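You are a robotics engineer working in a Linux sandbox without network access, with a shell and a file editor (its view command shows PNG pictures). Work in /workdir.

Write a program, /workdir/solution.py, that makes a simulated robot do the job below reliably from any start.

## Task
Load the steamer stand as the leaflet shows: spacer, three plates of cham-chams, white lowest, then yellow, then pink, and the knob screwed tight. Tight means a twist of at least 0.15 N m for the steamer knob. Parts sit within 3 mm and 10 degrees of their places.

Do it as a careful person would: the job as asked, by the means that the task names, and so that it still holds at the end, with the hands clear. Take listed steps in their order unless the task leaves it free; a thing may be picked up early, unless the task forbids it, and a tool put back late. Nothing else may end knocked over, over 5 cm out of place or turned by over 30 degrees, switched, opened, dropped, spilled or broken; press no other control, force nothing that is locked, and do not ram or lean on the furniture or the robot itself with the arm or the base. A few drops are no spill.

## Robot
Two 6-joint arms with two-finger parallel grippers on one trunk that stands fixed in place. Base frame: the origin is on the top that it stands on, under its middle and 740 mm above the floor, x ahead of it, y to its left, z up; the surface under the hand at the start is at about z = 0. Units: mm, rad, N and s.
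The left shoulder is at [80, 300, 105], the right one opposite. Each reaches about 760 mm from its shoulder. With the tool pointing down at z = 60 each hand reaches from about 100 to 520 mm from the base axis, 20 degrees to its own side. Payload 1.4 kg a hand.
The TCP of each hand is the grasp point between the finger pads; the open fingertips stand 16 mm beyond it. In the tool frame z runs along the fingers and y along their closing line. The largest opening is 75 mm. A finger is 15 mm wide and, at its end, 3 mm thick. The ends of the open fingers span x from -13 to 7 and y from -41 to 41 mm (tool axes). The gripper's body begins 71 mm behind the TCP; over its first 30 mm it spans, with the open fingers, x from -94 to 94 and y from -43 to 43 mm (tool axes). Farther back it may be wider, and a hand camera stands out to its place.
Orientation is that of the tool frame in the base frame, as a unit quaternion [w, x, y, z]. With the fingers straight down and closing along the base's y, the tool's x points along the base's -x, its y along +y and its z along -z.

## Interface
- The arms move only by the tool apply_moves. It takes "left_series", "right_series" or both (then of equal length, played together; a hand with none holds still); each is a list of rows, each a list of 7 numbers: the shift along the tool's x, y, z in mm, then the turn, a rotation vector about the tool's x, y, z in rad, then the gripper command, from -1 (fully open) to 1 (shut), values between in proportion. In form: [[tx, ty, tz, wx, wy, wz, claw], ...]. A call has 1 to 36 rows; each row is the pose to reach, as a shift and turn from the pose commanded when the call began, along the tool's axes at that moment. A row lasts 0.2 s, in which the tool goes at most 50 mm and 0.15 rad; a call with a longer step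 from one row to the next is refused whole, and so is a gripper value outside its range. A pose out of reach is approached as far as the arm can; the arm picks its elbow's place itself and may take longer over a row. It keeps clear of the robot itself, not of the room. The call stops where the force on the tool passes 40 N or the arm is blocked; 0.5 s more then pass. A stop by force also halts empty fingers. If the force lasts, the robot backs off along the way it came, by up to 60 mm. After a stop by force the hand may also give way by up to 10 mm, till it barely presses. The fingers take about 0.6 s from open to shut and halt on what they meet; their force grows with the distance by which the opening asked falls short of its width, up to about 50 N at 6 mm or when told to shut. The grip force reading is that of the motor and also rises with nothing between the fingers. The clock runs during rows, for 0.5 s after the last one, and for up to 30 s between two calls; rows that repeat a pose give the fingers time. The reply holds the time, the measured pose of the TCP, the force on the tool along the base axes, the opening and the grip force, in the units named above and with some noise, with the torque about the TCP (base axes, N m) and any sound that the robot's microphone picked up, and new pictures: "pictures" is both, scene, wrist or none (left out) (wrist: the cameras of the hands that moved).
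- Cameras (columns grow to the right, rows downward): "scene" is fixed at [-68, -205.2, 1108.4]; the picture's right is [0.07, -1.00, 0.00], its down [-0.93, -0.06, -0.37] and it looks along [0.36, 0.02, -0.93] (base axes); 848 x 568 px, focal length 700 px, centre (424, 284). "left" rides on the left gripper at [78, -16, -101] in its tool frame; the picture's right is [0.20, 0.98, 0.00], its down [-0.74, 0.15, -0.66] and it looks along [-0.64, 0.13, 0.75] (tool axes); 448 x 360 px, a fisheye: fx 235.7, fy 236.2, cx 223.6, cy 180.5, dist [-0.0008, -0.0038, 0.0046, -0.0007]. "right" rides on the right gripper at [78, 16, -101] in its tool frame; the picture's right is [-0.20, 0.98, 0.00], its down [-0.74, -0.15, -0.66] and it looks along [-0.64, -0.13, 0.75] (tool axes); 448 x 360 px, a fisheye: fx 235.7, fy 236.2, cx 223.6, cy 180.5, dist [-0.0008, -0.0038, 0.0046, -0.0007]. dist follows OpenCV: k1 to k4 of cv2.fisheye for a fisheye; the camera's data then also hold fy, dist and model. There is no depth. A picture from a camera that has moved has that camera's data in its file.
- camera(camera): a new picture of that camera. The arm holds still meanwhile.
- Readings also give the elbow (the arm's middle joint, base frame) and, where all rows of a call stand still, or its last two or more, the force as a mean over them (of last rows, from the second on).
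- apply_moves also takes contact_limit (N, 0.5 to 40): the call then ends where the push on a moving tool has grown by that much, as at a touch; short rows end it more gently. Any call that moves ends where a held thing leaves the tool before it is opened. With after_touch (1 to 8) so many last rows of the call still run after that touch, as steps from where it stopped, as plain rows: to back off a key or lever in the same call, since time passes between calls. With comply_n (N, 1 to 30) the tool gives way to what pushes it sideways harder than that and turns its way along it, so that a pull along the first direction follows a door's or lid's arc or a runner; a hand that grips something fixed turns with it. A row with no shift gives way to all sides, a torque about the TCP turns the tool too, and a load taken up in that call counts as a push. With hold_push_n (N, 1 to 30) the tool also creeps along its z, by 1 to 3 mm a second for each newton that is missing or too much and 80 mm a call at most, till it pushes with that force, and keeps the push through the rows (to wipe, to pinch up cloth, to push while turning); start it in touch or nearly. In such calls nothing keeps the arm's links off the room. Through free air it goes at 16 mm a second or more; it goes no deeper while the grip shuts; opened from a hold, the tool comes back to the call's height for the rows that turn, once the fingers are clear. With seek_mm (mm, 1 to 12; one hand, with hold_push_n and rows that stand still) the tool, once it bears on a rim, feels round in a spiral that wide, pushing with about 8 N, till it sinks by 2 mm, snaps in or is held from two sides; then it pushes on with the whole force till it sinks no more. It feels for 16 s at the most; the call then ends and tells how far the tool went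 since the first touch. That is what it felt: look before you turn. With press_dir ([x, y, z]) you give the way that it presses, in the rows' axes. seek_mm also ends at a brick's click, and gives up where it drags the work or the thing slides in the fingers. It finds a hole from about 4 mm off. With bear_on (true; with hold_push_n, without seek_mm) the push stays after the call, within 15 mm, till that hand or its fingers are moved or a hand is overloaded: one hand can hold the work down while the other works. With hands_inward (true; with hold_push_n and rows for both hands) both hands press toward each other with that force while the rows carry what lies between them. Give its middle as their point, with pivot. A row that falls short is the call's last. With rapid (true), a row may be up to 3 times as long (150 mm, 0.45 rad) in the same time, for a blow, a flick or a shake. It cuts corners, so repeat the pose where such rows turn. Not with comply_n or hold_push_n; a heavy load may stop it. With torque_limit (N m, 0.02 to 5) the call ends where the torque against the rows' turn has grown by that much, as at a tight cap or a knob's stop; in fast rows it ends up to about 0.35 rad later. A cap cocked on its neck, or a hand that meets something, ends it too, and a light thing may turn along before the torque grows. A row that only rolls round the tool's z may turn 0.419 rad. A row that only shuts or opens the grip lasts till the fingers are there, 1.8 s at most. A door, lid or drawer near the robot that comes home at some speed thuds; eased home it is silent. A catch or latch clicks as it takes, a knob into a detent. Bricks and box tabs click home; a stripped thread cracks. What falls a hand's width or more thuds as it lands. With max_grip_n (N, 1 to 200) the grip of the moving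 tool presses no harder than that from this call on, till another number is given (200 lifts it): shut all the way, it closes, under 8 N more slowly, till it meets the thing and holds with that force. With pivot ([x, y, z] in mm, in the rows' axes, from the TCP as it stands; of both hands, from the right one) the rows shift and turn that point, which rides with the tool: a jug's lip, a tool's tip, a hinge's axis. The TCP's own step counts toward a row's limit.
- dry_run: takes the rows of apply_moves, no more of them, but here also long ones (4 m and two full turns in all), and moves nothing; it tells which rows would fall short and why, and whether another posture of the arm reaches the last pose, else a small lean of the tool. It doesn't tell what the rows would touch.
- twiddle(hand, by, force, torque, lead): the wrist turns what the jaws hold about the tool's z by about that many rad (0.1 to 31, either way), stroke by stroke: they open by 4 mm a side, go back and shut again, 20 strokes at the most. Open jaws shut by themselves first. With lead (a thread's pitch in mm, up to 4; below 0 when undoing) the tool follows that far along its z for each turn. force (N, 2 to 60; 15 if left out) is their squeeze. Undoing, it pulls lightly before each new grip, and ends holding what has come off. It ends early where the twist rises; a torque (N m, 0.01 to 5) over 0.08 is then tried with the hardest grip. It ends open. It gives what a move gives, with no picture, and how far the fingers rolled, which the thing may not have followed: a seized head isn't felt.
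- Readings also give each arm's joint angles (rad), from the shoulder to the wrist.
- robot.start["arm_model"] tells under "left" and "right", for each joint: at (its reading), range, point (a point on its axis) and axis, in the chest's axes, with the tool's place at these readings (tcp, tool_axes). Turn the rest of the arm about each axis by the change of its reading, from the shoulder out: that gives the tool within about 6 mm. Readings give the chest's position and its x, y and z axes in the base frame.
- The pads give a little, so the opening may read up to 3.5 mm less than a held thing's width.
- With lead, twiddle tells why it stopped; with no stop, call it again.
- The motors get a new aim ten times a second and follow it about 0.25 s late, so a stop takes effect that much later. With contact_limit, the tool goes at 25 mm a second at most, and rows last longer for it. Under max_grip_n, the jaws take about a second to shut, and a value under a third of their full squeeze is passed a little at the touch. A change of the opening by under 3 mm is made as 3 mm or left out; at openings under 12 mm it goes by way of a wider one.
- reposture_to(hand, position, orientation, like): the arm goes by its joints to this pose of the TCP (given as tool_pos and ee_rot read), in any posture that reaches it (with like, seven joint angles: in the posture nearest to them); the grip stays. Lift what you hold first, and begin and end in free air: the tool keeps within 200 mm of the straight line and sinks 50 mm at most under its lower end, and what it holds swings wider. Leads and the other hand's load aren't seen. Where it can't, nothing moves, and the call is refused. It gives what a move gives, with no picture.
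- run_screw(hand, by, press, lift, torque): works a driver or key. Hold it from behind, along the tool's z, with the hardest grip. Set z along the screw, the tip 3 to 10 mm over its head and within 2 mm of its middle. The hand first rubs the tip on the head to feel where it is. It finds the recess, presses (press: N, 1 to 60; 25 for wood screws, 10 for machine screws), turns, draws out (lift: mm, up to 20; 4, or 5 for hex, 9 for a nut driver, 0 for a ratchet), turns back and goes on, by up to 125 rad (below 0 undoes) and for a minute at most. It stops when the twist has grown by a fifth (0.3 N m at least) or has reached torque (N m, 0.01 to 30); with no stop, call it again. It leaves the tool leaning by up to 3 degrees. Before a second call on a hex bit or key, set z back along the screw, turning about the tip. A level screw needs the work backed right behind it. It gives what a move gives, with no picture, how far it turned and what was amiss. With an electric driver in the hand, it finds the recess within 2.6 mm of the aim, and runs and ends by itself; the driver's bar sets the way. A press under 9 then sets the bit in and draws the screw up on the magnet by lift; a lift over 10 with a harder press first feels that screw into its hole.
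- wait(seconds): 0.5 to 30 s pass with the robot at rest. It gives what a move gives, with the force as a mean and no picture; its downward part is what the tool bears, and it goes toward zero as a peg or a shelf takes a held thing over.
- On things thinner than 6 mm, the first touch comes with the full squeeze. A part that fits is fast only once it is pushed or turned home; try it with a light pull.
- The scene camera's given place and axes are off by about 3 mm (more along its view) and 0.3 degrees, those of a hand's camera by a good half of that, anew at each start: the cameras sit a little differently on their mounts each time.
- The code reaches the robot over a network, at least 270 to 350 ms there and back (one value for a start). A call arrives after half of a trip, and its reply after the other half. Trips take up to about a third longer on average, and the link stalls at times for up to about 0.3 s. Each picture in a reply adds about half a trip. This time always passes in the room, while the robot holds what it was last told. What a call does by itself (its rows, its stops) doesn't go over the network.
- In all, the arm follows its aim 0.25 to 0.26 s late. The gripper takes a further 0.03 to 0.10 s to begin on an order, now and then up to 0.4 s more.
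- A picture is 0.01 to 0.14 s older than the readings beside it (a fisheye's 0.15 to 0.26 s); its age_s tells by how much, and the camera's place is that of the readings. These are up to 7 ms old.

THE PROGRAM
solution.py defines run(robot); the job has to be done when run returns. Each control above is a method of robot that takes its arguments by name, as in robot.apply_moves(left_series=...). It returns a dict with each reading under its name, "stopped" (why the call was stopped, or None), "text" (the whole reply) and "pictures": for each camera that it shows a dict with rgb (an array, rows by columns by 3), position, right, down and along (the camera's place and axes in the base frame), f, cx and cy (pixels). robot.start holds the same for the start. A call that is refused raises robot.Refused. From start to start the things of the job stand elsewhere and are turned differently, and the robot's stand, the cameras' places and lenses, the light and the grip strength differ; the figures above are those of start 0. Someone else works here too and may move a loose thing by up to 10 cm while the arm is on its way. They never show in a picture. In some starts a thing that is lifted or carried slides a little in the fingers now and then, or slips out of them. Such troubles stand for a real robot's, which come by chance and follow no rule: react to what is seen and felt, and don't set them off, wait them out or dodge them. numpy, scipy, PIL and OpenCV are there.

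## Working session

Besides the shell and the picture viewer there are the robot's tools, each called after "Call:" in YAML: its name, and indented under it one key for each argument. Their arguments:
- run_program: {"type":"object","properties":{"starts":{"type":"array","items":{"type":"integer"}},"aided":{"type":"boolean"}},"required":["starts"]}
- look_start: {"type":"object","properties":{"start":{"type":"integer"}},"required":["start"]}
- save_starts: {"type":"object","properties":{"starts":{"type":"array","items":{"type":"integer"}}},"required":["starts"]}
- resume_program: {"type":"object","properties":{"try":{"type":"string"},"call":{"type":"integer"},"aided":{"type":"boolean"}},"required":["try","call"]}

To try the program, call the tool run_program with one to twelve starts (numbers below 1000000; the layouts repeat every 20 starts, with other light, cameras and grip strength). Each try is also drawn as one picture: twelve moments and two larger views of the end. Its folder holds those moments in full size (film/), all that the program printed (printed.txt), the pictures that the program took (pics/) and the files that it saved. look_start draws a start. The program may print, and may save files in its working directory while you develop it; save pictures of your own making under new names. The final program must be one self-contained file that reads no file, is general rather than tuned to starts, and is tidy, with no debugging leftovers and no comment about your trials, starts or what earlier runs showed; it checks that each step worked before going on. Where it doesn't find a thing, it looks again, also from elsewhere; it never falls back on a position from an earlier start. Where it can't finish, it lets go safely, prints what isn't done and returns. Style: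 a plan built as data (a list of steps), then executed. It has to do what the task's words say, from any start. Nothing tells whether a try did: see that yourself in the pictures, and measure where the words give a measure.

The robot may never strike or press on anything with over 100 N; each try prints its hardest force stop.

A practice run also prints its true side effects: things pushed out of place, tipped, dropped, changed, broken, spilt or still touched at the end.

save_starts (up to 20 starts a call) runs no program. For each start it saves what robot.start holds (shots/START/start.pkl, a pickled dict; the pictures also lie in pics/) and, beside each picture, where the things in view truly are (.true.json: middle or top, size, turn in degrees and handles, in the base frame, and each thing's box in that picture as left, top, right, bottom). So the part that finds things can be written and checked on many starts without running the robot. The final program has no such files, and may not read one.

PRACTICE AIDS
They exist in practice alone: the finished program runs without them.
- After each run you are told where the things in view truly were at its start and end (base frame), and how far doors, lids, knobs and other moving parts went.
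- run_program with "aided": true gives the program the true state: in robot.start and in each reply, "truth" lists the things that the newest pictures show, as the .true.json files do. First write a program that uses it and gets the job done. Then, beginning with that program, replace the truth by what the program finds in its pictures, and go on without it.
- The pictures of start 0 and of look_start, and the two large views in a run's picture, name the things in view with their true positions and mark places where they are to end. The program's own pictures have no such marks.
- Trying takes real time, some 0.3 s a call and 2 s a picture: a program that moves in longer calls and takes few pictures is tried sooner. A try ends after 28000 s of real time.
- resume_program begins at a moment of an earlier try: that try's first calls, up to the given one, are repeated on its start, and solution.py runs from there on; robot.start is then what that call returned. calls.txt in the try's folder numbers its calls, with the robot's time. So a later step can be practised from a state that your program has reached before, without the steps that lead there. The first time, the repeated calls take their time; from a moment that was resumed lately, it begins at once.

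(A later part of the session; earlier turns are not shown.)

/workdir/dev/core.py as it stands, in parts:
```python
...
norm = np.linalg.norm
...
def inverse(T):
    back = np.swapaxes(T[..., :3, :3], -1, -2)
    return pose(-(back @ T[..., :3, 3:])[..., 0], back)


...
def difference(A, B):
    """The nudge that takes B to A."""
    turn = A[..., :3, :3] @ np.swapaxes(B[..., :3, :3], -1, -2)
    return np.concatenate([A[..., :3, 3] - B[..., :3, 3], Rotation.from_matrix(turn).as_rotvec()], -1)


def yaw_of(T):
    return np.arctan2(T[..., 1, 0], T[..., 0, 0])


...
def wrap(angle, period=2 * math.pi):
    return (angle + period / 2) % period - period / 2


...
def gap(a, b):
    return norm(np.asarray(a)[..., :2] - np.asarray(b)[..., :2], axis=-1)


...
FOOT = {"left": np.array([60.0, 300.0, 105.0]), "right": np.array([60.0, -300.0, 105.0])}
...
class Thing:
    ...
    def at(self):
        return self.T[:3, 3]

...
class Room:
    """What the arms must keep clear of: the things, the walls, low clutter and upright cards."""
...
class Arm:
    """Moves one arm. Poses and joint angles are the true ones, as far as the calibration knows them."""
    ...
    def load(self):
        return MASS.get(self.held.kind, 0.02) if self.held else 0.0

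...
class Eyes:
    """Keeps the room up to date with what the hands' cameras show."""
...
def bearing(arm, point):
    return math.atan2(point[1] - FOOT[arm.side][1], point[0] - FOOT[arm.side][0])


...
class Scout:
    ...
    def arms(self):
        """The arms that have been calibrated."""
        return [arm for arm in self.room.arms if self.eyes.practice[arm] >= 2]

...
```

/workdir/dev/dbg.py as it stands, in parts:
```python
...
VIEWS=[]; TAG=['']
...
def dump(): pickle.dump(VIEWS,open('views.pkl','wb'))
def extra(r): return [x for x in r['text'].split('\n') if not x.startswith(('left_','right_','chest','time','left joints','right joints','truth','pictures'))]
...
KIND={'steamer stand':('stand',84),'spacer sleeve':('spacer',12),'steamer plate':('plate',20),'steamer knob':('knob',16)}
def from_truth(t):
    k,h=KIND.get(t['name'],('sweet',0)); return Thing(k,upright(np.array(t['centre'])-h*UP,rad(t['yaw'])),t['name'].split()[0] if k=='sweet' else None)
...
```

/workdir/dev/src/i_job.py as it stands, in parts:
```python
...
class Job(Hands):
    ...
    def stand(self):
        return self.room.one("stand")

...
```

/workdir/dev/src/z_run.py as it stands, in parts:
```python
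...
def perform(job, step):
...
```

```bash
cd /workdir/dev; df -h /workdir | tail -1; du -sh ../runs; head -5 ../runs/020_start25/calls.txt; tail -2 ../runs/020_start25/calls.txt; cat > build.py <<'EOF'
import glob,sys
src=''.join(open(f).read() for f in sorted(glob.glob('/workdir/dev/src/*.py')))
open('/workdir/dev/core.py','w').write(src)
open('/workdir/solution.py','w').write(src+''.join('\n'+(open('/workdir/dev/'+f).read() if f.endswith('.py') else f+'\n') for f in sys.argv[1:]))
EOF
cat > d1.py <<'EOF'
import functools,builtins,io,traceback
RESUME=None; STOP=None
LOG=open('log.txt','w')
def log(*a): builtins.print(*a,file=LOG,flush=True)
def print(*a): builtins.print(*a); log('!!',*a)
class Counting:
    def __init__(s,r,n=0): s.r=r; s.n=n; s.start=r.start; s.Refused=r.Refused; s.time=0
    def __getattr__(s,k):
        f=getattr(s.r,k)
        def g(**kw):
            s.n+=1; r=f(**kw); s.time=r.get('time',0)
            if r.get('stopped') or 'sound' in r['text'] or 'heard' in r['text']: log('   [%d]'%s.n,*[x[:150] for x in extra(r)])
            return r
        return g
def near_truth(a,thing,p=None):
    p=thing.at if p is None else p; c=[t for t in a.reply.get('truth',[]) if (t['name'] in KIND or 'cham' in t['name']) and from_truth(t).kind==thing.kind and from_truth(t).colour==thing.colour]
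    if not c: return ''
    t=min(c,key=lambda t:norm(from_truth(t).at-p)); return 'TRUE %s y%d t%d'%(from_truth(t).at,t['yaw'],t.get('tilt',0))
def describe(m):
    T=m.goal@m.grasp; P=m.thing.T@m.grasp; f=lambda T:'h%.0f t%.0f b%.0f'%(np.degrees(wrap(math.atan2(-T[0,1],T[1,1])-bearing(m.arm,T[:3,3]))),np.degrees(math.asin(-T[2,0])),np.degrees(math.asin(T[2,1])))
    return '%s %s%s at %s %s %s -> %s %s w%d cost %.1f%s'%(m.arm.side,m.thing,' askew'*bool(m.thing.askew),m.thing.at.round(),(m.thing.votes-m.thing.votes.max()).round() if m.thing.kind=='sweet' else '',f(P),m.goal[:3,3].round(),f(T),m.width,m.cost,' RELAY'*m.relay)
def hook(cls,name,before=None,after=None):
    f=getattr(cls,name)
    @functools.wraps(f)
    def g(s,*a,**k):
        x=before and before(s,*a); r=f(s,*a,**k); after and after(s,x,r,*a); return r
    setattr(cls,name,g)
def stamp(s): r=s.room.arms[0].robot; return '[%d v%d t%d]'%(r.n,len(VIEWS),r.time)
hook(Hands,'take',lambda s,m:log(stamp(s),'take',describe(m)),lambda s,x,r,m:log('   opening',m.arm.opening,m.arm.reply[m.arm.side+'_gripper_force']))
hook(Hands,'inspect',lambda s,a:a.hold.copy(),lambda s,h,r,a:log('   v%d in hand'%(len(VIEWS)-1),(difference(a.hold,h)*[1,1,1,57,57,57]).round(1),a.opening,'est',(a.T@a.hold)[:3,3].round(),near_truth(a,a.held)))
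hook(Hands,'come_down',None,lambda s,x,r,a,T:log('   down',r.round(1)))
hook(Hands,'put_aside',None,lambda s,x,r,m:log('   v%d put'%(len(VIEWS)-1),m.thing.at.round(1),m.thing.votes.round(),near_truth(m.arm,m.thing)))
hook(Job,'sight_stack',None,lambda s,x,r,a:log(stamp(s),'stack',s.stand.at.round(1),'y%.0f'%np.degrees(yaw_of(s.stand.T)),near_truth(a,s.room.top or s.stand)))
_h=Job.height
def _height(a): z=_h(a); log('   height %.1f yaw %.0f'%(z,np.degrees(yaw_of(a.T@a.hold)))); return z
Job.height=staticmethod(_height)
def save(job,name):
    R=job.room.arms[0].robot; keep_=[(a,a.reply,getattr(a,'cut_short',None)) for a in job.room.arms]; job.views=[]
    for a in job.room.arms: a.robot=None; a.reply={k:v for k,v in a.reply.items() if k!='pictures'}; a.cut_short=None
    try: pickle.dump(job,open(name,'wb'))
    finally:
        for a,r,c in keep_: a.robot,a.reply,a.cut_short=R,r,c
def pocket_truth(job):
    for r in VIEWS[-1:]:
        T=r['truth'] or []; P=[t for t in T if 'plate' in t['name'] and gap(t['centre'],job.stand.at)<30]
        if P:
            p=max(P,key=lambda t:t['centre'][2]); F=inverse(from_truth(p).T)
            for t in T:
                if 'cham' in t['name'] and gap(t['centre'],p['centre'])<90 and t['centre'][2]>p['centre'][2]-20:
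                    X=F@from_truth(t).T; k=gap(POCKETS[:,:3,3],X[:3,3]).argmin(); D=inverse(POCKETS[k])@X; log('   pocket',k,D[:3,3].round(1),'y%.0f t%d'%(np.degrees(wrap(yaw_of(D),math.pi)),t.get('tilt',0)))
def run(robot):
    robot=Counting(robot); first=0
    if RESUME:
        folder,first,robot.n=RESUME; job=pickle.load(open('/workdir/runs/%s/state%d.pkl'%(folder,first),'rb'))
        for a in job.room.arms: a.robot=robot
    else:
        room=Room(); room.arms=[Arm(robot,side,room) for side in FOOT]; job=Job(room,Eyes(room))
    try:
        for k,step in list(enumerate(PLAN))[first:STOP]:
            log('==',k,stamp(job),step.what); save(job,'state%d.pkl'%k); perform(job,step)
            if step.action is Job.fill: pocket_truth(job)
        log('== end',stamp(job),'cpu',round(time.process_time())); save(job,'state%d.pkl'%(k+1))
    except Stuck as e: print('STUCK',e)
    except Exception: print(traceback.format_exc()[-900:])
    finally: dump()
EOF
python3 build.py dbg.py d1.py; python3 -c "exec(open('/workdir/solution.py').read())"; rm -rf ../runs/00[1-8]_*/pics ../runs/01[0-7]_*/pics
```

```text
/dev/vda        252G  2.3G   79G   3% /
808M	../runs
1 2.3 s apply_moves
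2 4.9 s apply_moves
3 7.2 s apply_moves
4 8.9 s apply_moves
5 9.9 s apply_moves
87 268.2 s apply_moves
88 269.3 s apply_moves
```

Call:
run_program:
  starts: [25]
  aided: true

```text
start 25: the program ran to its end; ended at 0 s after 0 calls; force stops 0; side effects: none; picture: runs/021_start25/film.png
truly, at the start (base frame, mm): steamer stand middle [359.0, 69.0, 84.0], turned -86.0 degrees; spacer sleeve middle [338.0, 192.0, 12.0], turned -127.0 degrees; steamer plate middle [229.0, 271.0, 20.0], turned -91.0 degrees; white cham-cham middle [406.0, -46.0, 10.0], turned 8.0 degrees; white cham-cham middle [171.0, 13.0, 10.0], turned 32.0 degrees; white cham-cham middle [300.0, -134.0, 22.0], turned -139.0 degrees; white cham-cham middle [510.0, -155.0, 10.0], turned 104.0 degrees; steamer plate middle [471.0, 510.0, 20.0], turned 52.0 degrees; yellow cham-cham middle [406.0, -145.0, 22.0], turned -19.0 degrees; yellow cham-cham middle [495.0, -241.0, 10.0], turned 93.0 degrees; yellow cham-cham middle [496.0, 38.0, 10.0], turned -105.0 degrees; yellow cham-cham middle [502.0, -89.0, 12.0], turned -12.0 degrees; steamer plate middle [453.0, 276.0, 20.0], turned -89.0 degrees; pink cham-cham middle [310.0, -44.0, 10.0], turned 39.0 degrees; pink cham-cham middle [220.0, -236.0, 10.0], turned 62.0 degrees; pink cham-cham middle [195.0, -105.0, 10.0], turned -90.0 degrees
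truly, at the end (base frame, mm): steamer stand middle [359.0, 69.0, 84.0], turned -86.0 degrees; spacer sleeve middle [338.0, 192.0, 12.0], turned -127.0 degrees; steamer plate middle [229.0, 271.0, 20.0], turned -91.0 degrees; white cham-cham middle [406.0, -46.0, 10.0], turned 8.0 degrees; white cham-cham middle [171.0, 13.0, 10.0], turned 32.0 degrees; white cham-cham middle [300.0, -134.0, 22.0], turned -139.0 degrees; white cham-cham middle [510.0, -155.0, 10.0], turned 104.0 degrees; steamer plate middle [471.0, 510.0, 20.0], turned 52.0 degrees; yellow cham-cham middle [406.0, -145.0, 22.0], turned -19.0 degrees; yellow cham-cham middle [495.0, -241.0, 10.0], turned 93.0 degrees; yellow cham-cham middle [496.0, 38.0, 10.0], turned -105.0 degrees; yellow cham-cham middle [502.0, -89.0, 12.0], turned -12.0 degrees; steamer plate middle [453.0, 276.0, 20.0], turned -89.0 degrees; pink cham-cham middle [310.0, -44.0, 10.0], turned 39.0 degrees; pink cham-cham middle [220.0, -236.0, 10.0], turned 62.0 degrees; pink cham-cham middle [195.0, -105.0, 10.0], turned -90.0 degrees
Traceback (most recent call last):
  File "solution.py", line 2154, in run
    log('==',k,stamp(job),step.what); save(job,'state%d.pkl'%k); perform(job,step)
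                                      ~~~~^^^^^^^^^^^^^^^^^^^^^
  File "solution.py", line 2134, in save
    try: pickle.dump(job,open(name,'wb'))
         ~~~~~~~~~~~^^^^^^^^^^^^^^^^^^^^^
_pickle.PicklingError: Can't pickle <class '<run_path>.Job'>: import of module '<run_path>' failed
```

```bash
cd /workdir/dev; cat >> dbg.py <<'EOF'
class Saver(pickle.Pickler):
    def persistent_id(s,o): return o.__name__ if isinstance(o,type) and globals().get(o.__name__) is o and o.__module__==Room.__module__ else None
class Loader(pickle.Unpickler):
    def persistent_load(s,n): return globals()[n]
EOF
sed -i "s/try: pickle.dump(job,open(name,'wb'))/try:\n        with open(name,'wb') as f: Saver(f).dump(job)/; s/job=pickle.load(open(\(.*\),'rb'))/job=Loader(open(\1,'rb')).load()/" d1.py; python3 build.py dbg.py d1.py; grep -n "Loader\|Saver" d1.py | cut -c1-200; cd /tmp; python3 /workdir/dev/fake.py 5 2>&1 | tail -5
```

```text
41:        with open(name,'wb') as f: Saver(f).dump(job)
55:        folder,first,robot.n=RESUME; job=Loader(open('/workdir/runs/%s/state%d.pkl'%(folder,first),'rb')).load()
STUCK cannot find the stand, plate
181 calls
```

Call:
run_program:
  starts: [25]
  aided: true

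```text
start 25: the program ran to its end; ended at 1862 s after 842 calls; force stops 0; side effects: none; picture: runs/022_start25/film.png
truly, at the start (base frame, mm): steamer stand middle [359.0, 69.0, 84.0], turned -86.0 degrees; spacer sleeve middle [338.0, 192.0, 12.0], turned -127.0 degrees; steamer plate middle [229.0, 271.0, 20.0], turned -91.0 degrees; white cham-cham middle [406.0, -46.0, 10.0], turned 8.0 degrees; white cham-cham middle [171.0, 13.0, 10.0], turned 32.0 degrees; white cham-cham middle [300.0, -134.0, 22.0], turned -139.0 degrees; white cham-cham middle [510.0, -155.0, 10.0], turned 104.0 degrees; steamer plate middle [471.0, 510.0, 20.0], turned 52.0 degrees; yellow cham-cham middle [406.0, -145.0, 22.0], turned -19.0 degrees; yellow cham-cham middle [495.0, -241.0, 10.0], turned 93.0 degrees; yellow cham-cham middle [496.0, 38.0, 10.0], turned -105.0 degrees; yellow cham-cham middle [502.0, -89.0, 12.0], turned -12.0 degrees; steamer plate middle [453.0, 276.0, 20.0], turned -89.0 degrees; pink cham-cham middle [310.0, -44.0, 10.0], turned 39.0 degrees; pink cham-cham middle [220.0, -236.0, 10.0], turned 62.0 degrees; pink cham-cham middle [195.0, -105.0, 10.0], turned -90.0 degrees
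truly, at the end (base frame, mm): steamer stand middle [360.0, 65.0, 84.0], turned -83.0 degrees; steamer plate middle [360.0, 65.0, 55.0], turned -83.0 degrees; white cham-cham middle [366.0, 23.0, 50.0], turned -83.0 degrees; white cham-cham middle [314.0, 60.0, 48.0], turned 7.0 degrees; steamer plate middle [360.0, 66.0, 135.0], turned 96.0 degrees; yellow cham-cham middle [361.0, 22.0, 89.0], turned 99.0 degrees; yellow cham-cham middle [314.0, 64.0, 88.0], turned 4.0 degrees; steamer plate middle [360.0, 65.0, 95.0], turned -86.0 degrees; pink cham-cham middle [355.0, 114.0, 127.0], turned 94.0 degrees; pink cham-cham middle [364.0, 23.0, 129.0], turned 97.0 degrees; pink cham-cham middle [407.0, 74.0, 128.0], turned 5.0 degrees; pink cham-cham middle [314.0, 63.0, 128.0], turned -174.0 degrees; steamer knob middle [360.0, 65.0, 174.0], turned -78.0 degrees; dough board middle [363.0, -180.0, 6.0], turned -90.0 degrees; pot lid middle [208.0, -465.0, 10.0], turned 90.0 degrees; tin cover middle [403.0, -475.0, 18.0], turned -90.0 degrees
lay the yellow cham-chams in it: the hand cannot get down to the yellow cham-cham
lay the pink cham-chams in it: the left arm was held up on its way
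lay the pink cham-chams in it: the left arm was held up on its way
lay the pink cham-chams in it: the left hand was held up
lay the pink cham-chams in it: the left hand was held up
lay the pink cham-chams in it: the left arm was held up on its way
```

```bash
cd /workdir; cut -c1-175 runs/022_start25/log.txt | grep -v '^   down\|^   opening' | sed 's/ cham-cham//' | head -170
```

```text
== 0 [0 v0 t0] find the parts
== 1 [65 v27 t195] put the spacer on the stand
[65 v27 t195] take left spacer at [338. 191.   0.]  h-69 t40 b0 -> [359.  68. 150.] h-18 t40 b0 w18 cost 2.8
[80 v30 t238] stack [358.9  67.5  -0.4] y-4 TRUE [359.  69.   0.] y-86 t0
   v30 in hand [-0.4  0.4 -0.3 -1.5 -0.1 -2.7] 17.9 est [358.  67. 187.] TRUE [358.  67. 187.] y-92 t1
   height 156.9 yaw -1
   height 140.2 yaw -0
   height 90.3 yaw -1
[99 v33 t278] stack [358.3  67.5  -0.1] y-1 TRUE [359.  68.   0.] y-86 t0
== 2 [99 v33 t278] clear the space round the stand
[99 v33 t278] take left pink askew at [310. -44.  12.] [0. 0. 0. 0.] h94 t8 b-8 -> [234. -26.  10.] h-73 t8 b-8 w24 cost 0.7 RELAY
   v34 in hand [0. 0. 0. 0. 0. 0.] 24.4 est [240. -30.  57.] TRUE [240. -29.  56.] y-135 t1
   v35 put [232.7 -25.2  10. ] [  0.  -7. -10. -20.] TRUE [233. -24.  10.] y-135 t0
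[123 v36 t322] take left white askew at [406. -46.  12.] [0. 0. 0. 0.] h53 t8 b-8 -> [208.  78.  10.] h-94 t8 b-8 w24 cost 1.2 RELAY
   v37 in hand [ 0.1  0.5  0.2  1.6 -2.  -1.4] 23.8 est [211.  70.  57.] TRUE [210.  71.  55.] y-149 t2
   v38 put [206.1  77.3  10. ] [  0. -12. -10. -20.] TRUE [207.  78.  10.] y-150 t0
[144 v39 t367] take left yellow at [497.  38.  10.] [  0. -59. -13.  -2.] h107 t-0 b-8 -> [338. 338.  10.] h-113 t-0 b-8 w24 cost 1.5 RELAY
   v40 in hand [ 0.1  0.7 -0.8  1.9 -3.9  0.2] 24.5 est [345. 334.  58.] TRUE [346. 336.  59.] y75 t1
   v41 put [336.4 338.4  10. ] [  0.  -6.  -6. -20.] TRUE [337. 341.  10.] y75 t0
== 3 [167 v42 t420] put plate 1 on the stand
[171 v44 t435] stack [358.9  67.1  -0.2] y-1 TRUE [359.  68.   0.] y-86 t0
[171 v44 t435] take left plate at [228. 269.   0.]  h-65 t45 b0 -> [359.  67. 150.] h-38 t45 b0 w18 cost 1.4
   v45 in hand [-0.5  0.7 -0.3 -7.8 -0.4 -7.5] 18.1 est [357.  71. 182.] TRUE [357.  71. 182.] y-90 t2
   height 158.2 yaw -1
   height 150.1 yaw -1
   height 149.3 yaw 5
   height 150.2 yaw -7
   height 139.3 yaw 10
   height 71.8 yaw 11
[199 v48 t503] stack [359.7  67.5   0.1] y-0 TRUE [359.  68.  35.] y-90 t1
== 4 [199 v48 t503] lay the whites in it
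[199 v48 t503] take left white at [207.  77.  10.] [  0. -20. -17. -27.] h-93 t-0 b8 -> [360.  21.  48.] h-47 t-0 b8 w24 cost 0.4
   v49 in hand [0. 0. 0. 0. 0. 0.] 24.2 est [351.  20.  95.] TRUE [350.  22.  95.] y-91 t0
[224 v52 t558] take left white at [ 301. -135.   22.] [  0. -67. -30. -26.] h-78 t16 b8 -> [406.  67.  48.] h34 t16 b8 w24 cost 0.6
   v53 in hand [0. 0. 0. 0. 0. 0.] 24.2 est [403.  56.  99.] TRUE [402.  57. 100.] y-1 t0
[247 v55 t607] take left white at [171.  12.  10.] [   0.  -47. -121.  -58.] h101 t-16 b0 -> [360. 113.  48.] h121 t-16 b0 w24 cost 1.0
   v56 in hand [-0.3  0.2 -0.2 -3.3 -5.7 -0.5] 23.8 est [359. 112.  95.] TRUE [359. 112.  95.] y89 t1
[266 v58 t645] take right white askew at [ 510. -155.   12.] [  0.  -1. -20.  -1.] h-5 t40 b0 -> [ 416. -208.   22.] h-75 t40 b0 w46 cost 8.3 RELAY
   v59 in hand [ 0.4  0.1 -0.2 -0.9  1.5 -0.5] 45.5 est [ 416. -210.   70.] TRUE [ 416. -211.   68.] y31 t0
   v60 put [ 416.8 -212.    22. ] [  0. -13. -20.  -8.] TRUE [ 415. -210.   22.] y29 t0
[290 v62 t693] take right white at [ 416. -211.   22.] [  0. -14. -31. -28.] h15 t40 b0 -> [314.  67.  48.] h-56 t40 b0 w24 cost 1.2
   v63 in hand [0. 0. 0. 0. 0. 0.] 23.5 est [315.  65.  96.] TRUE [315.  67.  96.] y0 t0
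   pocket 0 [-3.   0.8  0.8] y1 t1
   pocket 2 [ 2.   0.8 -1.2] y4 t1
   pocket 1 [-2.1  3.8  0.8] y0 t1
   pocket 3 [ 1.  -0.2 -0.2] y0 t1
== 5 [313 v65 t736] put plate 2 on the stand
[318 v67 t755] stack [359.7  67.1   0.3] y-0 TRUE [359.  68.  35.] y-91 t1
[318 v67 t755] take left plate at [452. 275.   0.]  h5 t35 b0 -> [360.  67. 150.] h37 t35 b0 w18 cost 0.6
   v68 in hand [-0.3  0.3  0.2  0.1  0.  -0. ] 17.6 est [357.  70. 185.] TRUE [357.  70. 185.] y-91 t1
   height 156.4 yaw -0
   height 139.6 yaw -0
   height 82.5 yaw -0
[348 v71 t814] stack [359.5  67.    0.1] y-1 TRUE [359.  68.  75.] y-91 t1
== 6 [348 v71 t814] lay the yellows in it
[352 v73 t829] take left yellow at [337. 339.  10.] [  0. -26. -25. -54.] h67 t16 b0 -> [406.  67.  88.] h34 t16 b0 w24 cost 0.2
   v74 in hand [0. 0. 0. 0. 0. 0.] 23.8 est [405.  69. 138.] TRUE [405.  70. 138.] y0 t0
[375 v77 t874] take right yellow at [ 407. -146.   22.] [  0. -16. -25. -67.] h-44 t24 b0 -> [358.  21.  88.] h42 t24 b0 w24 cost 1.1
   v78 in hand [-0.2 -0.4  0.3 -8.3 -0.2  8.4] 23.7 est [361.  19. 137.] TRUE [361.  20. 136.] y88 t0
[394 v80 t911] take right yellow askew at [503. -89.  13.] [0. 0. 0. 0.] h-36 t24 b8 -> [ 390. -104.   22.] h-61 t24 b8 w24 cost 4.8 RELAY
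!! lay the yellows in it: the hand cannot get down to the yellow cham-cham
[412 v81 t940] take right yellow askew at [503. -89.  13.] [0. 0. 0. 0.] h-37 t24 b8 -> [ 390. -104.   22.] h-61 t24 b8 w24 cost 4.9 RELAY
   v82 in hand [0. 0. 0. 0. 0. 0.] 24.4 est [ 388. -111.   68.] TRUE [ 388. -110.   67.] y-28 t14
   v83 put [ 388.1 -103.5   22. ] [-4.  0. -1. -4.] TRUE [ 388. -103.   22.] y-28 t0
[439 v86 t990] take left yellow at [ 389. -103.   22.] [  0. -16. -18. -20.] h22 t24 b0 -> [361. 113.  88.] h-61 t24 b0 w24 cost 0.9
   v87 in hand [ 0.  -0.3 -1.8 -3.   2.6  1.7] 23.7 est [362. 114. 140.] TRUE [363. 115. 139.] y-92 t0
[460 v89 t1033] take right yellow askew at [ 496. -241.   11.] [0. 0. 0. 0.] h-94 t-0 b0 -> [ 338. -104.   22.] h55 t-0 b0 w24 cost 17.5 RELAY
   v90 in hand [ 0.2  0.1  0.6 -2.4 -2.1 -0.4] 23.7 est [ 338. -105.   68.] TRUE [ 337. -104.   67.] y-91 t0
   v91 put [ 335.1 -103.2   22. ] [  0.  -9.  -4. -20.] TRUE [ 334. -103.   22.] y-89 t0
[488 v94 t1096] take left yellow at [ 335. -103.   22.] [  0. -30. -25. -48.] h-33 t16 b0 -> [313.  70.  88.] h39 t16 b0 w24 cost 0.7
   v95 in hand [0. 0. 0. 0. 0. 0.] 23.8 est [312.  66. 137.] TRUE [313.  66. 140.] y-4 t0
   pocket 0 [-1.6 -2.1  0.8] y5 t0
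   pocket 3 [-0.7 -1.1 -0.2] y0 t0
   pocket 1 [0.1 1.  0.8] y2 t0
   pocket 2 [ 0.3 -1.  -0.2] y1 t0
== 7 [508 v97 t1138] put plate 3 on the stand
[512 v99 t1149] stack [359.2  67.3   0.3] y-4 TRUE [359.  68.  75.] y-95 t0
[512 v99 t1149] take left plate at [470. 509.  -0.]  h-65 t35 b0 -> [359.  67. 150.] h34 t35 b0 w18 cost 0.1
   v100 in hand [-0.6  0.2  1.   0.2 -0.2 -0.1] 17.6 est [358.  69. 182.] TRUE [358.  69. 182.] y86 t2
   height 155.0 yaw -4
   height 139.0 yaw -4
   height 115.8 yaw -4
[542 v103 t1204] stack [359.2  67.6   0.1] y-3 TRUE [359.  68. 115.] y86 t0
== 8 [542 v103 t1204] lay the pinks in it
[542 v103 t1204] take left pink at [ 196. -106.   10.] [  0. -58. -48. -57.] h-17 t24 b0 -> [405.  65. 128.] h31 t24 b0 w24 cost 0.4
   v104 in hand [0. 0. 0. 0. 0. 0.] 23.7 est [403.  63. 178.] TRUE [403.  63. 178.] y-4 t0
[563 v106 t1242] take left pink at [233. -25.  10.] [  0. -30. -91. -74.] h-73 t-16 b0 -> [362. 114. 128.] h118 t-16 b0 w24 cost 1.0
   v107 in hand [ 0.6  0.6  0.1 -1.   4.  -2.7] 23.8 est [360. 112. 178.] TRUE [360. 112. 178.] y86 t0
[584 v109 t1291] take left pink at [ 221. -237.   10.] [  0. -42. -38. -56.] h-45 t32 b8 -> [313.  71. 128.] h39 t32 b8 w24 cost 1.2
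!! lay the pinks in it: the left arm was held up on its way
[589 v109 t1304] take right pink at [ 221. -237.   10.] [  0. -42. -38. -56.] h42 t32 b0 -> [356.  22. 128.] h40 t32 b0 w24 cost 0.8
   v110 in hand [-1.7 -0.6  0.3 -5.6 -0.6  4.3] 23.7 est [358.  21. 177.] TRUE [357.  21. 177.] y86 t0
[610 v112 t1346] take right pink askew at [ 285. -325.   11.] [  0. -23.  -5.  -8.] h-46 t-0 b0 -> [ 208. -208.   10.] h-107 t-0 b0 w24 cost 3.9 RELAY
   v113 in hand [-0.2  0.1  0.7 -0.9 -2.4 -0.2] 23.8 est [ 210. -209.   60.] TRUE [356.  22. 129.] y88 t0
   v114 put [ 207.1 -208.4   10. ] [  0.  -6.  -2. -20.] TRUE [356.  22. 129.] y88 t0
[636 v118 t1408] take left pink at [ 207. -209.   10.] [  0. -31. -27. -51.] h-1 t24 b0 -> [313.  70. 128.] h39 t24 b0 w24 cost 0.9
!! lay the pinks in it: the left arm was held up on its way
[640 v118 t1415] take left pink at [ 207. -209.   10.] [  0. -31. -27. -51.] h-1 t24 b0 -> [313.  70. 128.] h39 t24 b0 w24 cost 0.4
!! lay the pinks in it: the left hand was held up
   v119 in hand [-0.1 -0.1 -0.7  0.2  1.1  1.3] 23.7 est [ 203. -207.   57.] TRUE [356.  22. 129.] y88 t0
   v120 put [ 209.  -208.8   10. ] [  0.  -5. -15. -20.] TRUE [356.  22. 129.] y88 t0
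[675 v121 t1465] take left pink at [ 209. -209.   10.] [  0.  -5. -15. -20.] h-29 t24 b0 -> [313.  70. 128.] h39 t24 b0 w24 cost 0.4
!! lay the pinks in it: the left hand was held up
!! lay the pinks in it: the left arm was held up on its way
   v122 in hand [ 0.3  0.2 -0.3  2.5 -0.7 -1.5] 23.5 est [ 208. -180.   55.] TRUE [356.  22. 129.] y88 t0
   v123 put [ 206.8 -182.5   10. ] [  0.  -8. -15. -18.] TRUE [356.  22. 129.] y88 t0
[709 v125 t1524] take left pink at [ 207. -183.   10.] [  0. -16. -15. -38.] h28 t24 b0 -> [313.  70. 128.] h39 t24 b0 w24 cost 0.4
   v126 in hand [0. 0. 0. 0. 0. 0.] 23.7 est [314.  68. 175.] TRUE [356.  22. 129.] y88 t0
   pocket 0 [ 2.1 -0.5 -0.2] y-2 t0
   pocket 2 [ 0.1 -0.6  0.8] y1 t0
   pocket 3 [2.  1.5 0.8] y-2 t0
== 9 [730 v128 t1568] screw the knob tight
[730 v128 t1568] take left knob at [477. 131.   0.]  h-83 t50 b0 -> [359.  68. 150.] h19 t50 b0 w32 cost 1.4
[745 v131 t1603] stack [359.1  67.6   0.2] y-3 TRUE [359.  68. 115.] y87 t0
   v131 in hand [ 2.  -1.8  2.3 -1.9 -1.8  2. ] 30.9 est [358.  67. 185.] 
   height 163.8 yaw 87
   [766] stopped in row 15 (left hand): the torque grew by the amount asked; the commanded pose is now the measured one
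   [781] stopped in row 24 (left hand): the torque grew by the amount asked; the commanded pose is now the measured one
   [807] stopped in row 23 (left hand): the torque grew by the amount asked; the commanded pose is now the measured one
   [830] stopped in row 14 (left hand): the torque grew by the amount asked; the commanded pose is now the measured one
   [837] stopped in row 15 (left hand): the torque grew by the amount asked; the commanded pose is now the measured one
== 10 [841 v145 t1858] take the hands away
== end [842 v145 t1861] cpu 56
```

View /workdir/runs/022_start25/film.png

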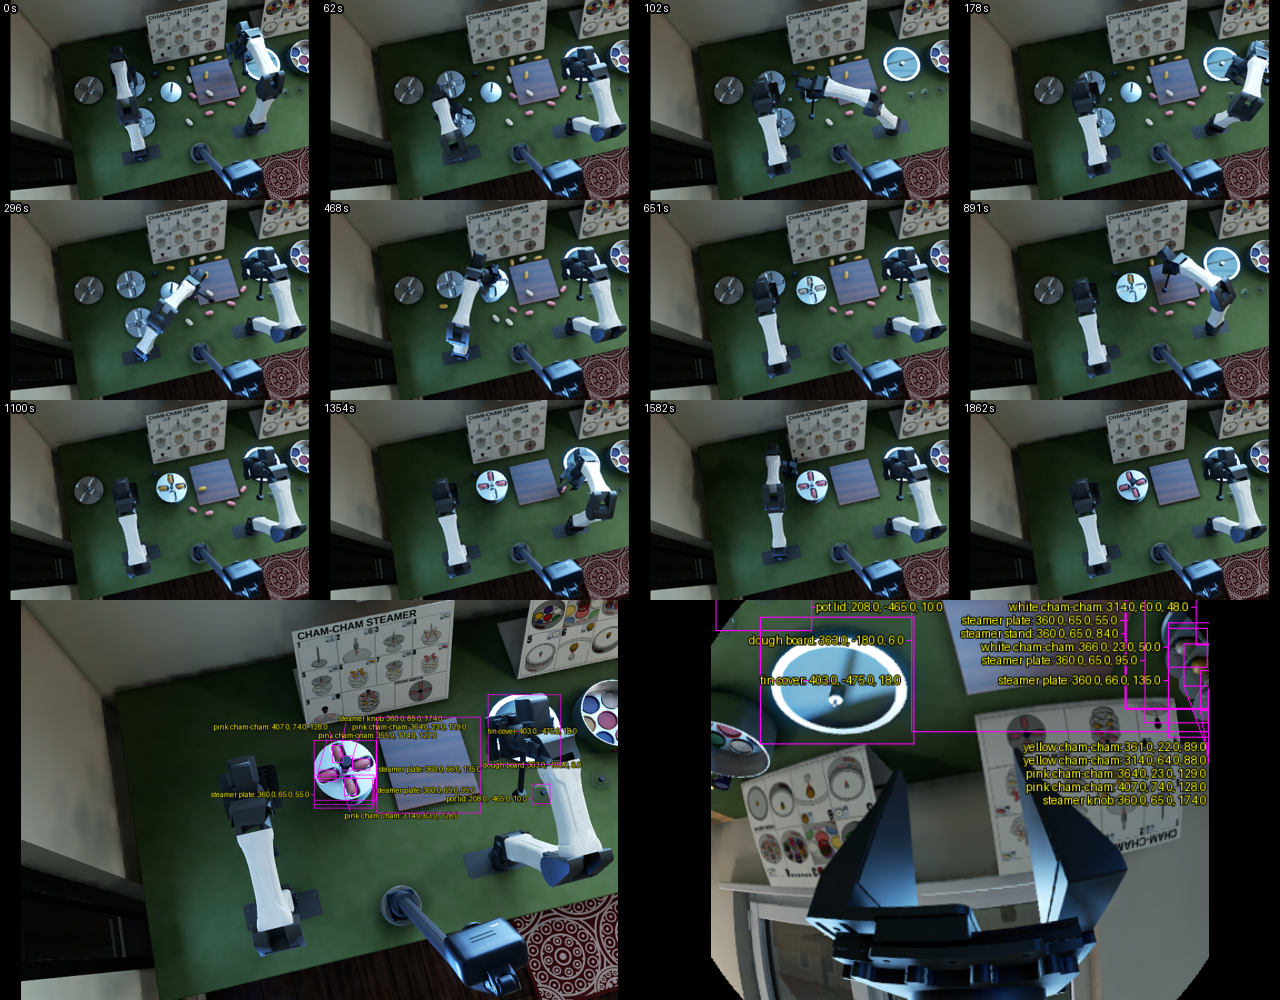

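```bash
cd /workdir/dev; wc -l src/*.py; cat src/a_kin.py
```

```text
   186 src/a_kin.py
   183 src/b_room.py
   347 src/c_arm.py
   205 src/d_view.py
   200 src/e_parts.py
   240 src/f_find.py
   171 src/g_survey.py
   184 src/h_choose.py
   314 src/i_job.py
    39 src/z_run.py
  2069 total
import copy
import math
from collections import namedtuple

import cv2
import numpy as np
from scipy import ndimage
from scipy.sparse.csgraph import dijkstra
from scipy.spatial.transform import Rotation

rad = np.radians
norm = np.linalg.norm
UP = np.array([0.0, 0.0, 1.0])
QUARTER = math.pi / 2


class Setback(Exception):
    """A step did not work, but may at another attempt."""


class Stuck(Exception):
    """The job cannot be carried on."""


# ---------------------------------------------------------------- poses (most take arrays of them)

def rot(vector):
    return Rotation.from_rotvec(np.array(vector, float)).as_matrix()


def spin(axis, angle):
    R = np.zeros(np.shape(angle) + (3, 3))
    i, j = (axis + 1) % 3, (axis + 2) % 3
    R[..., axis, axis] = 1
    R[..., i, i] = R[..., j, j] = np.cos(angle)
    R[..., j, i] = np.sin(angle)
    R[..., i, j] = -R[..., j, i]
    return R


def pose(position=(0, 0, 0), axes=np.eye(3)):
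    T = np.zeros(np.broadcast_shapes(np.shape(position)[:-1], axes.shape[:-2]) + (4, 4))
    T[..., :3, :3], T[..., :3, 3], T[..., 3, 3] = axes, position, 1
    return T


def inverse(T):
    back = np.swapaxes(T[..., :3, :3], -1, -2)
    return pose(-(back @ T[..., :3, 3:])[..., 0], back)


def carry(T, points):
    return np.asarray(points, float) @ np.swapaxes(T[..., :3, :3], -1, -2) + (
        T[:3, 3] if T.ndim == 2 else T[..., None, :3, 3])


def shifted(T, by):
    return pose(T[..., :3, 3] + by, T[..., :3, :3])


def upright(position, yaw=0.0):
    return pose(position, spin(2, yaw))


def nudged(T, by):
    """T shifted by by[:3] and turned about its own origin by the rotation vector by[3:]."""
    return pose(T[..., :3, 3] + by[..., :3], rot(by[..., 3:]) @ T[..., :3, :3])


def difference(A, B):
    """The nudge that takes B to A."""
    turn = A[..., :3, :3] @ np.swapaxes(B[..., :3, :3], -1, -2)
    return np.concatenate([A[..., :3, 3] - B[..., :3, 3], Rotation.from_matrix(turn).as_rotvec()], -1)


def yaw_of(T):
    return np.arctan2(T[..., 1, 0], T[..., 0, 0])


def lean_of(T):
    return math.acos(np.clip(T[2, 2], -1, 1))


def wrap(angle, period=2 * math.pi):
    return (angle + period / 2) % period - period / 2


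def flat(angle):
    return np.stack([np.cos(angle), np.sin(angle), 0.0 * angle], -1)


def unit(vectors):
    return vectors / (norm(vectors, axis=-1, keepdims=True) + 1e-12)


def gap(a, b):
    return norm(np.asarray(a)[..., :2] - np.asarray(b)[..., :2], axis=-1)


def grid(*values):
    return np.stack(np.meshgrid(*values, indexing="ij"), -1).reshape(-1, len(values)).astype(float)


def circle(radius, height, count):
    outward = flat(np.arange(count) * 2 * math.pi / count)
    return radius * outward + height * UP, outward


def hand_axes(heading, tilt, bank=0.0):
    """Fingers down, tipped toward `heading` by `tilt`; the closing line dips by `bank`."""
    return spin(2, heading) @ spin(0, bank) @ spin(1, -tilt) @ np.diag([-1.0, 1.0, -1.0])


# ---------------------------------------------------------------- the arm's geometry

FOOT = {"left": np.array([60.0, 300.0, 105.0]), "right": np.array([60.0, -300.0, 105.0])}
LINKS = np.array([[20, 0, 0], [0, 0, 264], [245, 0, 60], [73.9, 0, 0], [0, 0, 0], [166.4, 0, -44]])
AXES = (2, 1, 1, 1, 2, 0)
FLANGE = np.array([[0, 0, 1], [0, 1, 0], [-1, 0, 0]], float)
LOWEST = np.array([-2.5, -1.45, -1.02, -1.5, -1.5, -2.03])
HIGHEST = np.array([2.5, 2.0, 1.40, 1.52, 1.5, 2.03])


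def chain(foot, q):
    """The tool's pose, and each joint's place and axis."""
    p, R = np.broadcast_to(foot[:3, 3], q.shape[:-1] + (3,)), foot[:3, :3]
    places, axes = [], []
    for k, (axis, link) in enumerate(zip(AXES, LINKS)):
        R = R @ spin(axis, q[..., k])
        places.append(p)
        axes.append(R[..., axis])
        p = p + R @ link
    return pose(p, R @ FLANGE), np.stack(places, -2), np.stack(axes, -2)


def joints_for(foot, T):
    """Joint angles with the elbow up; NaN where the arm is too short."""
    T = inverse(foot) @ T
    wrist = T[..., :3, 3] - LINKS[5, 0] * T[..., :3, 2] + LINKS[5, 2] * T[..., :3, 0]
    swing = np.arctan2(wrist[..., 1], wrist[..., 0])
    M = spin(2, -swing) @ T[..., :3, :3] @ FLANGE.T
    pitch = wrap(np.arctan2(-M[..., 2, 0], M[..., 0, 0]) - QUARTER) + QUARTER
    out = np.hypot(wrist[..., 0], wrist[..., 1]) - LINKS[0, 0] - LINKS[3, 0] * np.cos(pitch)
    high = wrist[..., 2] + LINKS[3, 0] * np.sin(pitch)
    upper, fore, span = LINKS[1, 2], norm(LINKS[2]), np.hypot(out, high)
    span = np.where((span > 30) & (span < upper + fore), span, np.nan)
    shoulder = np.arctan2(out, high) - np.arccos((upper**2 + span**2 - fore**2) / (2 * upper * span))
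    elbow = (math.pi - np.arccos((upper**2 + fore**2 - span**2) / (2 * upper * fore))
             - math.atan2(LINKS[2, 0], LINKS[2, 2]))
    return np.stack([swing, shoulder, elbow, pitch - shoulder - elbow,
                     np.arcsin(np.clip(M[..., 1, 0], -1, 1)), np.arctan2(-M[..., 1, 2], M[..., 1, 1])], -1)


def gravity_torques(q, load):
    """What each joint bears (N m), with `load` kg at the tool."""
    T, places, axes = chain(np.eye(4), q)
    p, x, z = np.moveaxis(places, -2, 0), T[..., :3, 0], T[..., :3, 2]
    weights = [(1, 1.47, (p[1] + p[2]) / 2), (2, 0.98, (p[2] + p[3]) / 2), (3, 0.47, 0.3 * p[3] + 0.7 * p[4]),
               (4, 0.40, p[4] + 15 * z), (5, 0.55, p[4] + 85 * z + 4 * x), (5, np.array(load)[..., None], T[..., :3, 3])]
    return sum(9.81 * mass * levers(centre, places, axes) * (np.arange(6) <= k) for k, mass, centre in weights)


def levers(point, places, axes):
    """The torque at each joint (N m) of one newton that pulls straight down at the point."""
    return np.cross(point[..., None, :] - places, axes)[..., 2] / 1000


def hand_spheres(side, opening):
    """The gripper and its camera as spheres (x, y, z, radius) in the tool frame."""
    spheres, outward = [], -1 if side == "left" else 1
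    for z in (14.5, 10.5, 5.5, 0, -8, -18, -30, -42):
        r = np.interp(z, (-50, -5, 16), (15, 3.5, 1.4))
        back, front = -6 - 1.27 * (16 - z) + 1.3 * r, 7.5 - r
        spare = np.interp(z, (-40, 5), (4, 0))
        for x in np.linspace(back, front, 2 + int((front - back) / max(1.8 * r, 5))):
            spheres += [(x, sign * (opening / 2 + r), z, r + spare) for sign in (1, -1)]
    spheres += [(x, y, -72, 21) for x in (-78, -55, -31, -8) for y in (-28, 0, 28)]
    spheres += [(-44, 0, z, 37) for z in (-105, -135, -166)]
    spheres += [(x, outward * 0.13 * (x + 44), -113, 13) for x in (0, 15, 30, 45, 60)]
    return np.array(spheres + [(85, outward * 17, -109, 23)])


def link_spheres(places, along=np.array([1.5, 1.75, 2, 2.25, 2.5, 2.75, 3, 3.5])):
    """The upper arm, forearm and wrist as spheres: their centres and radii."""
    k, share = along.astype(int), along[:, None] % 1
    return places[..., k, :] * (1 - share) + places[..., k + 1, :] * share, np.full(len(k), 45.0)
```

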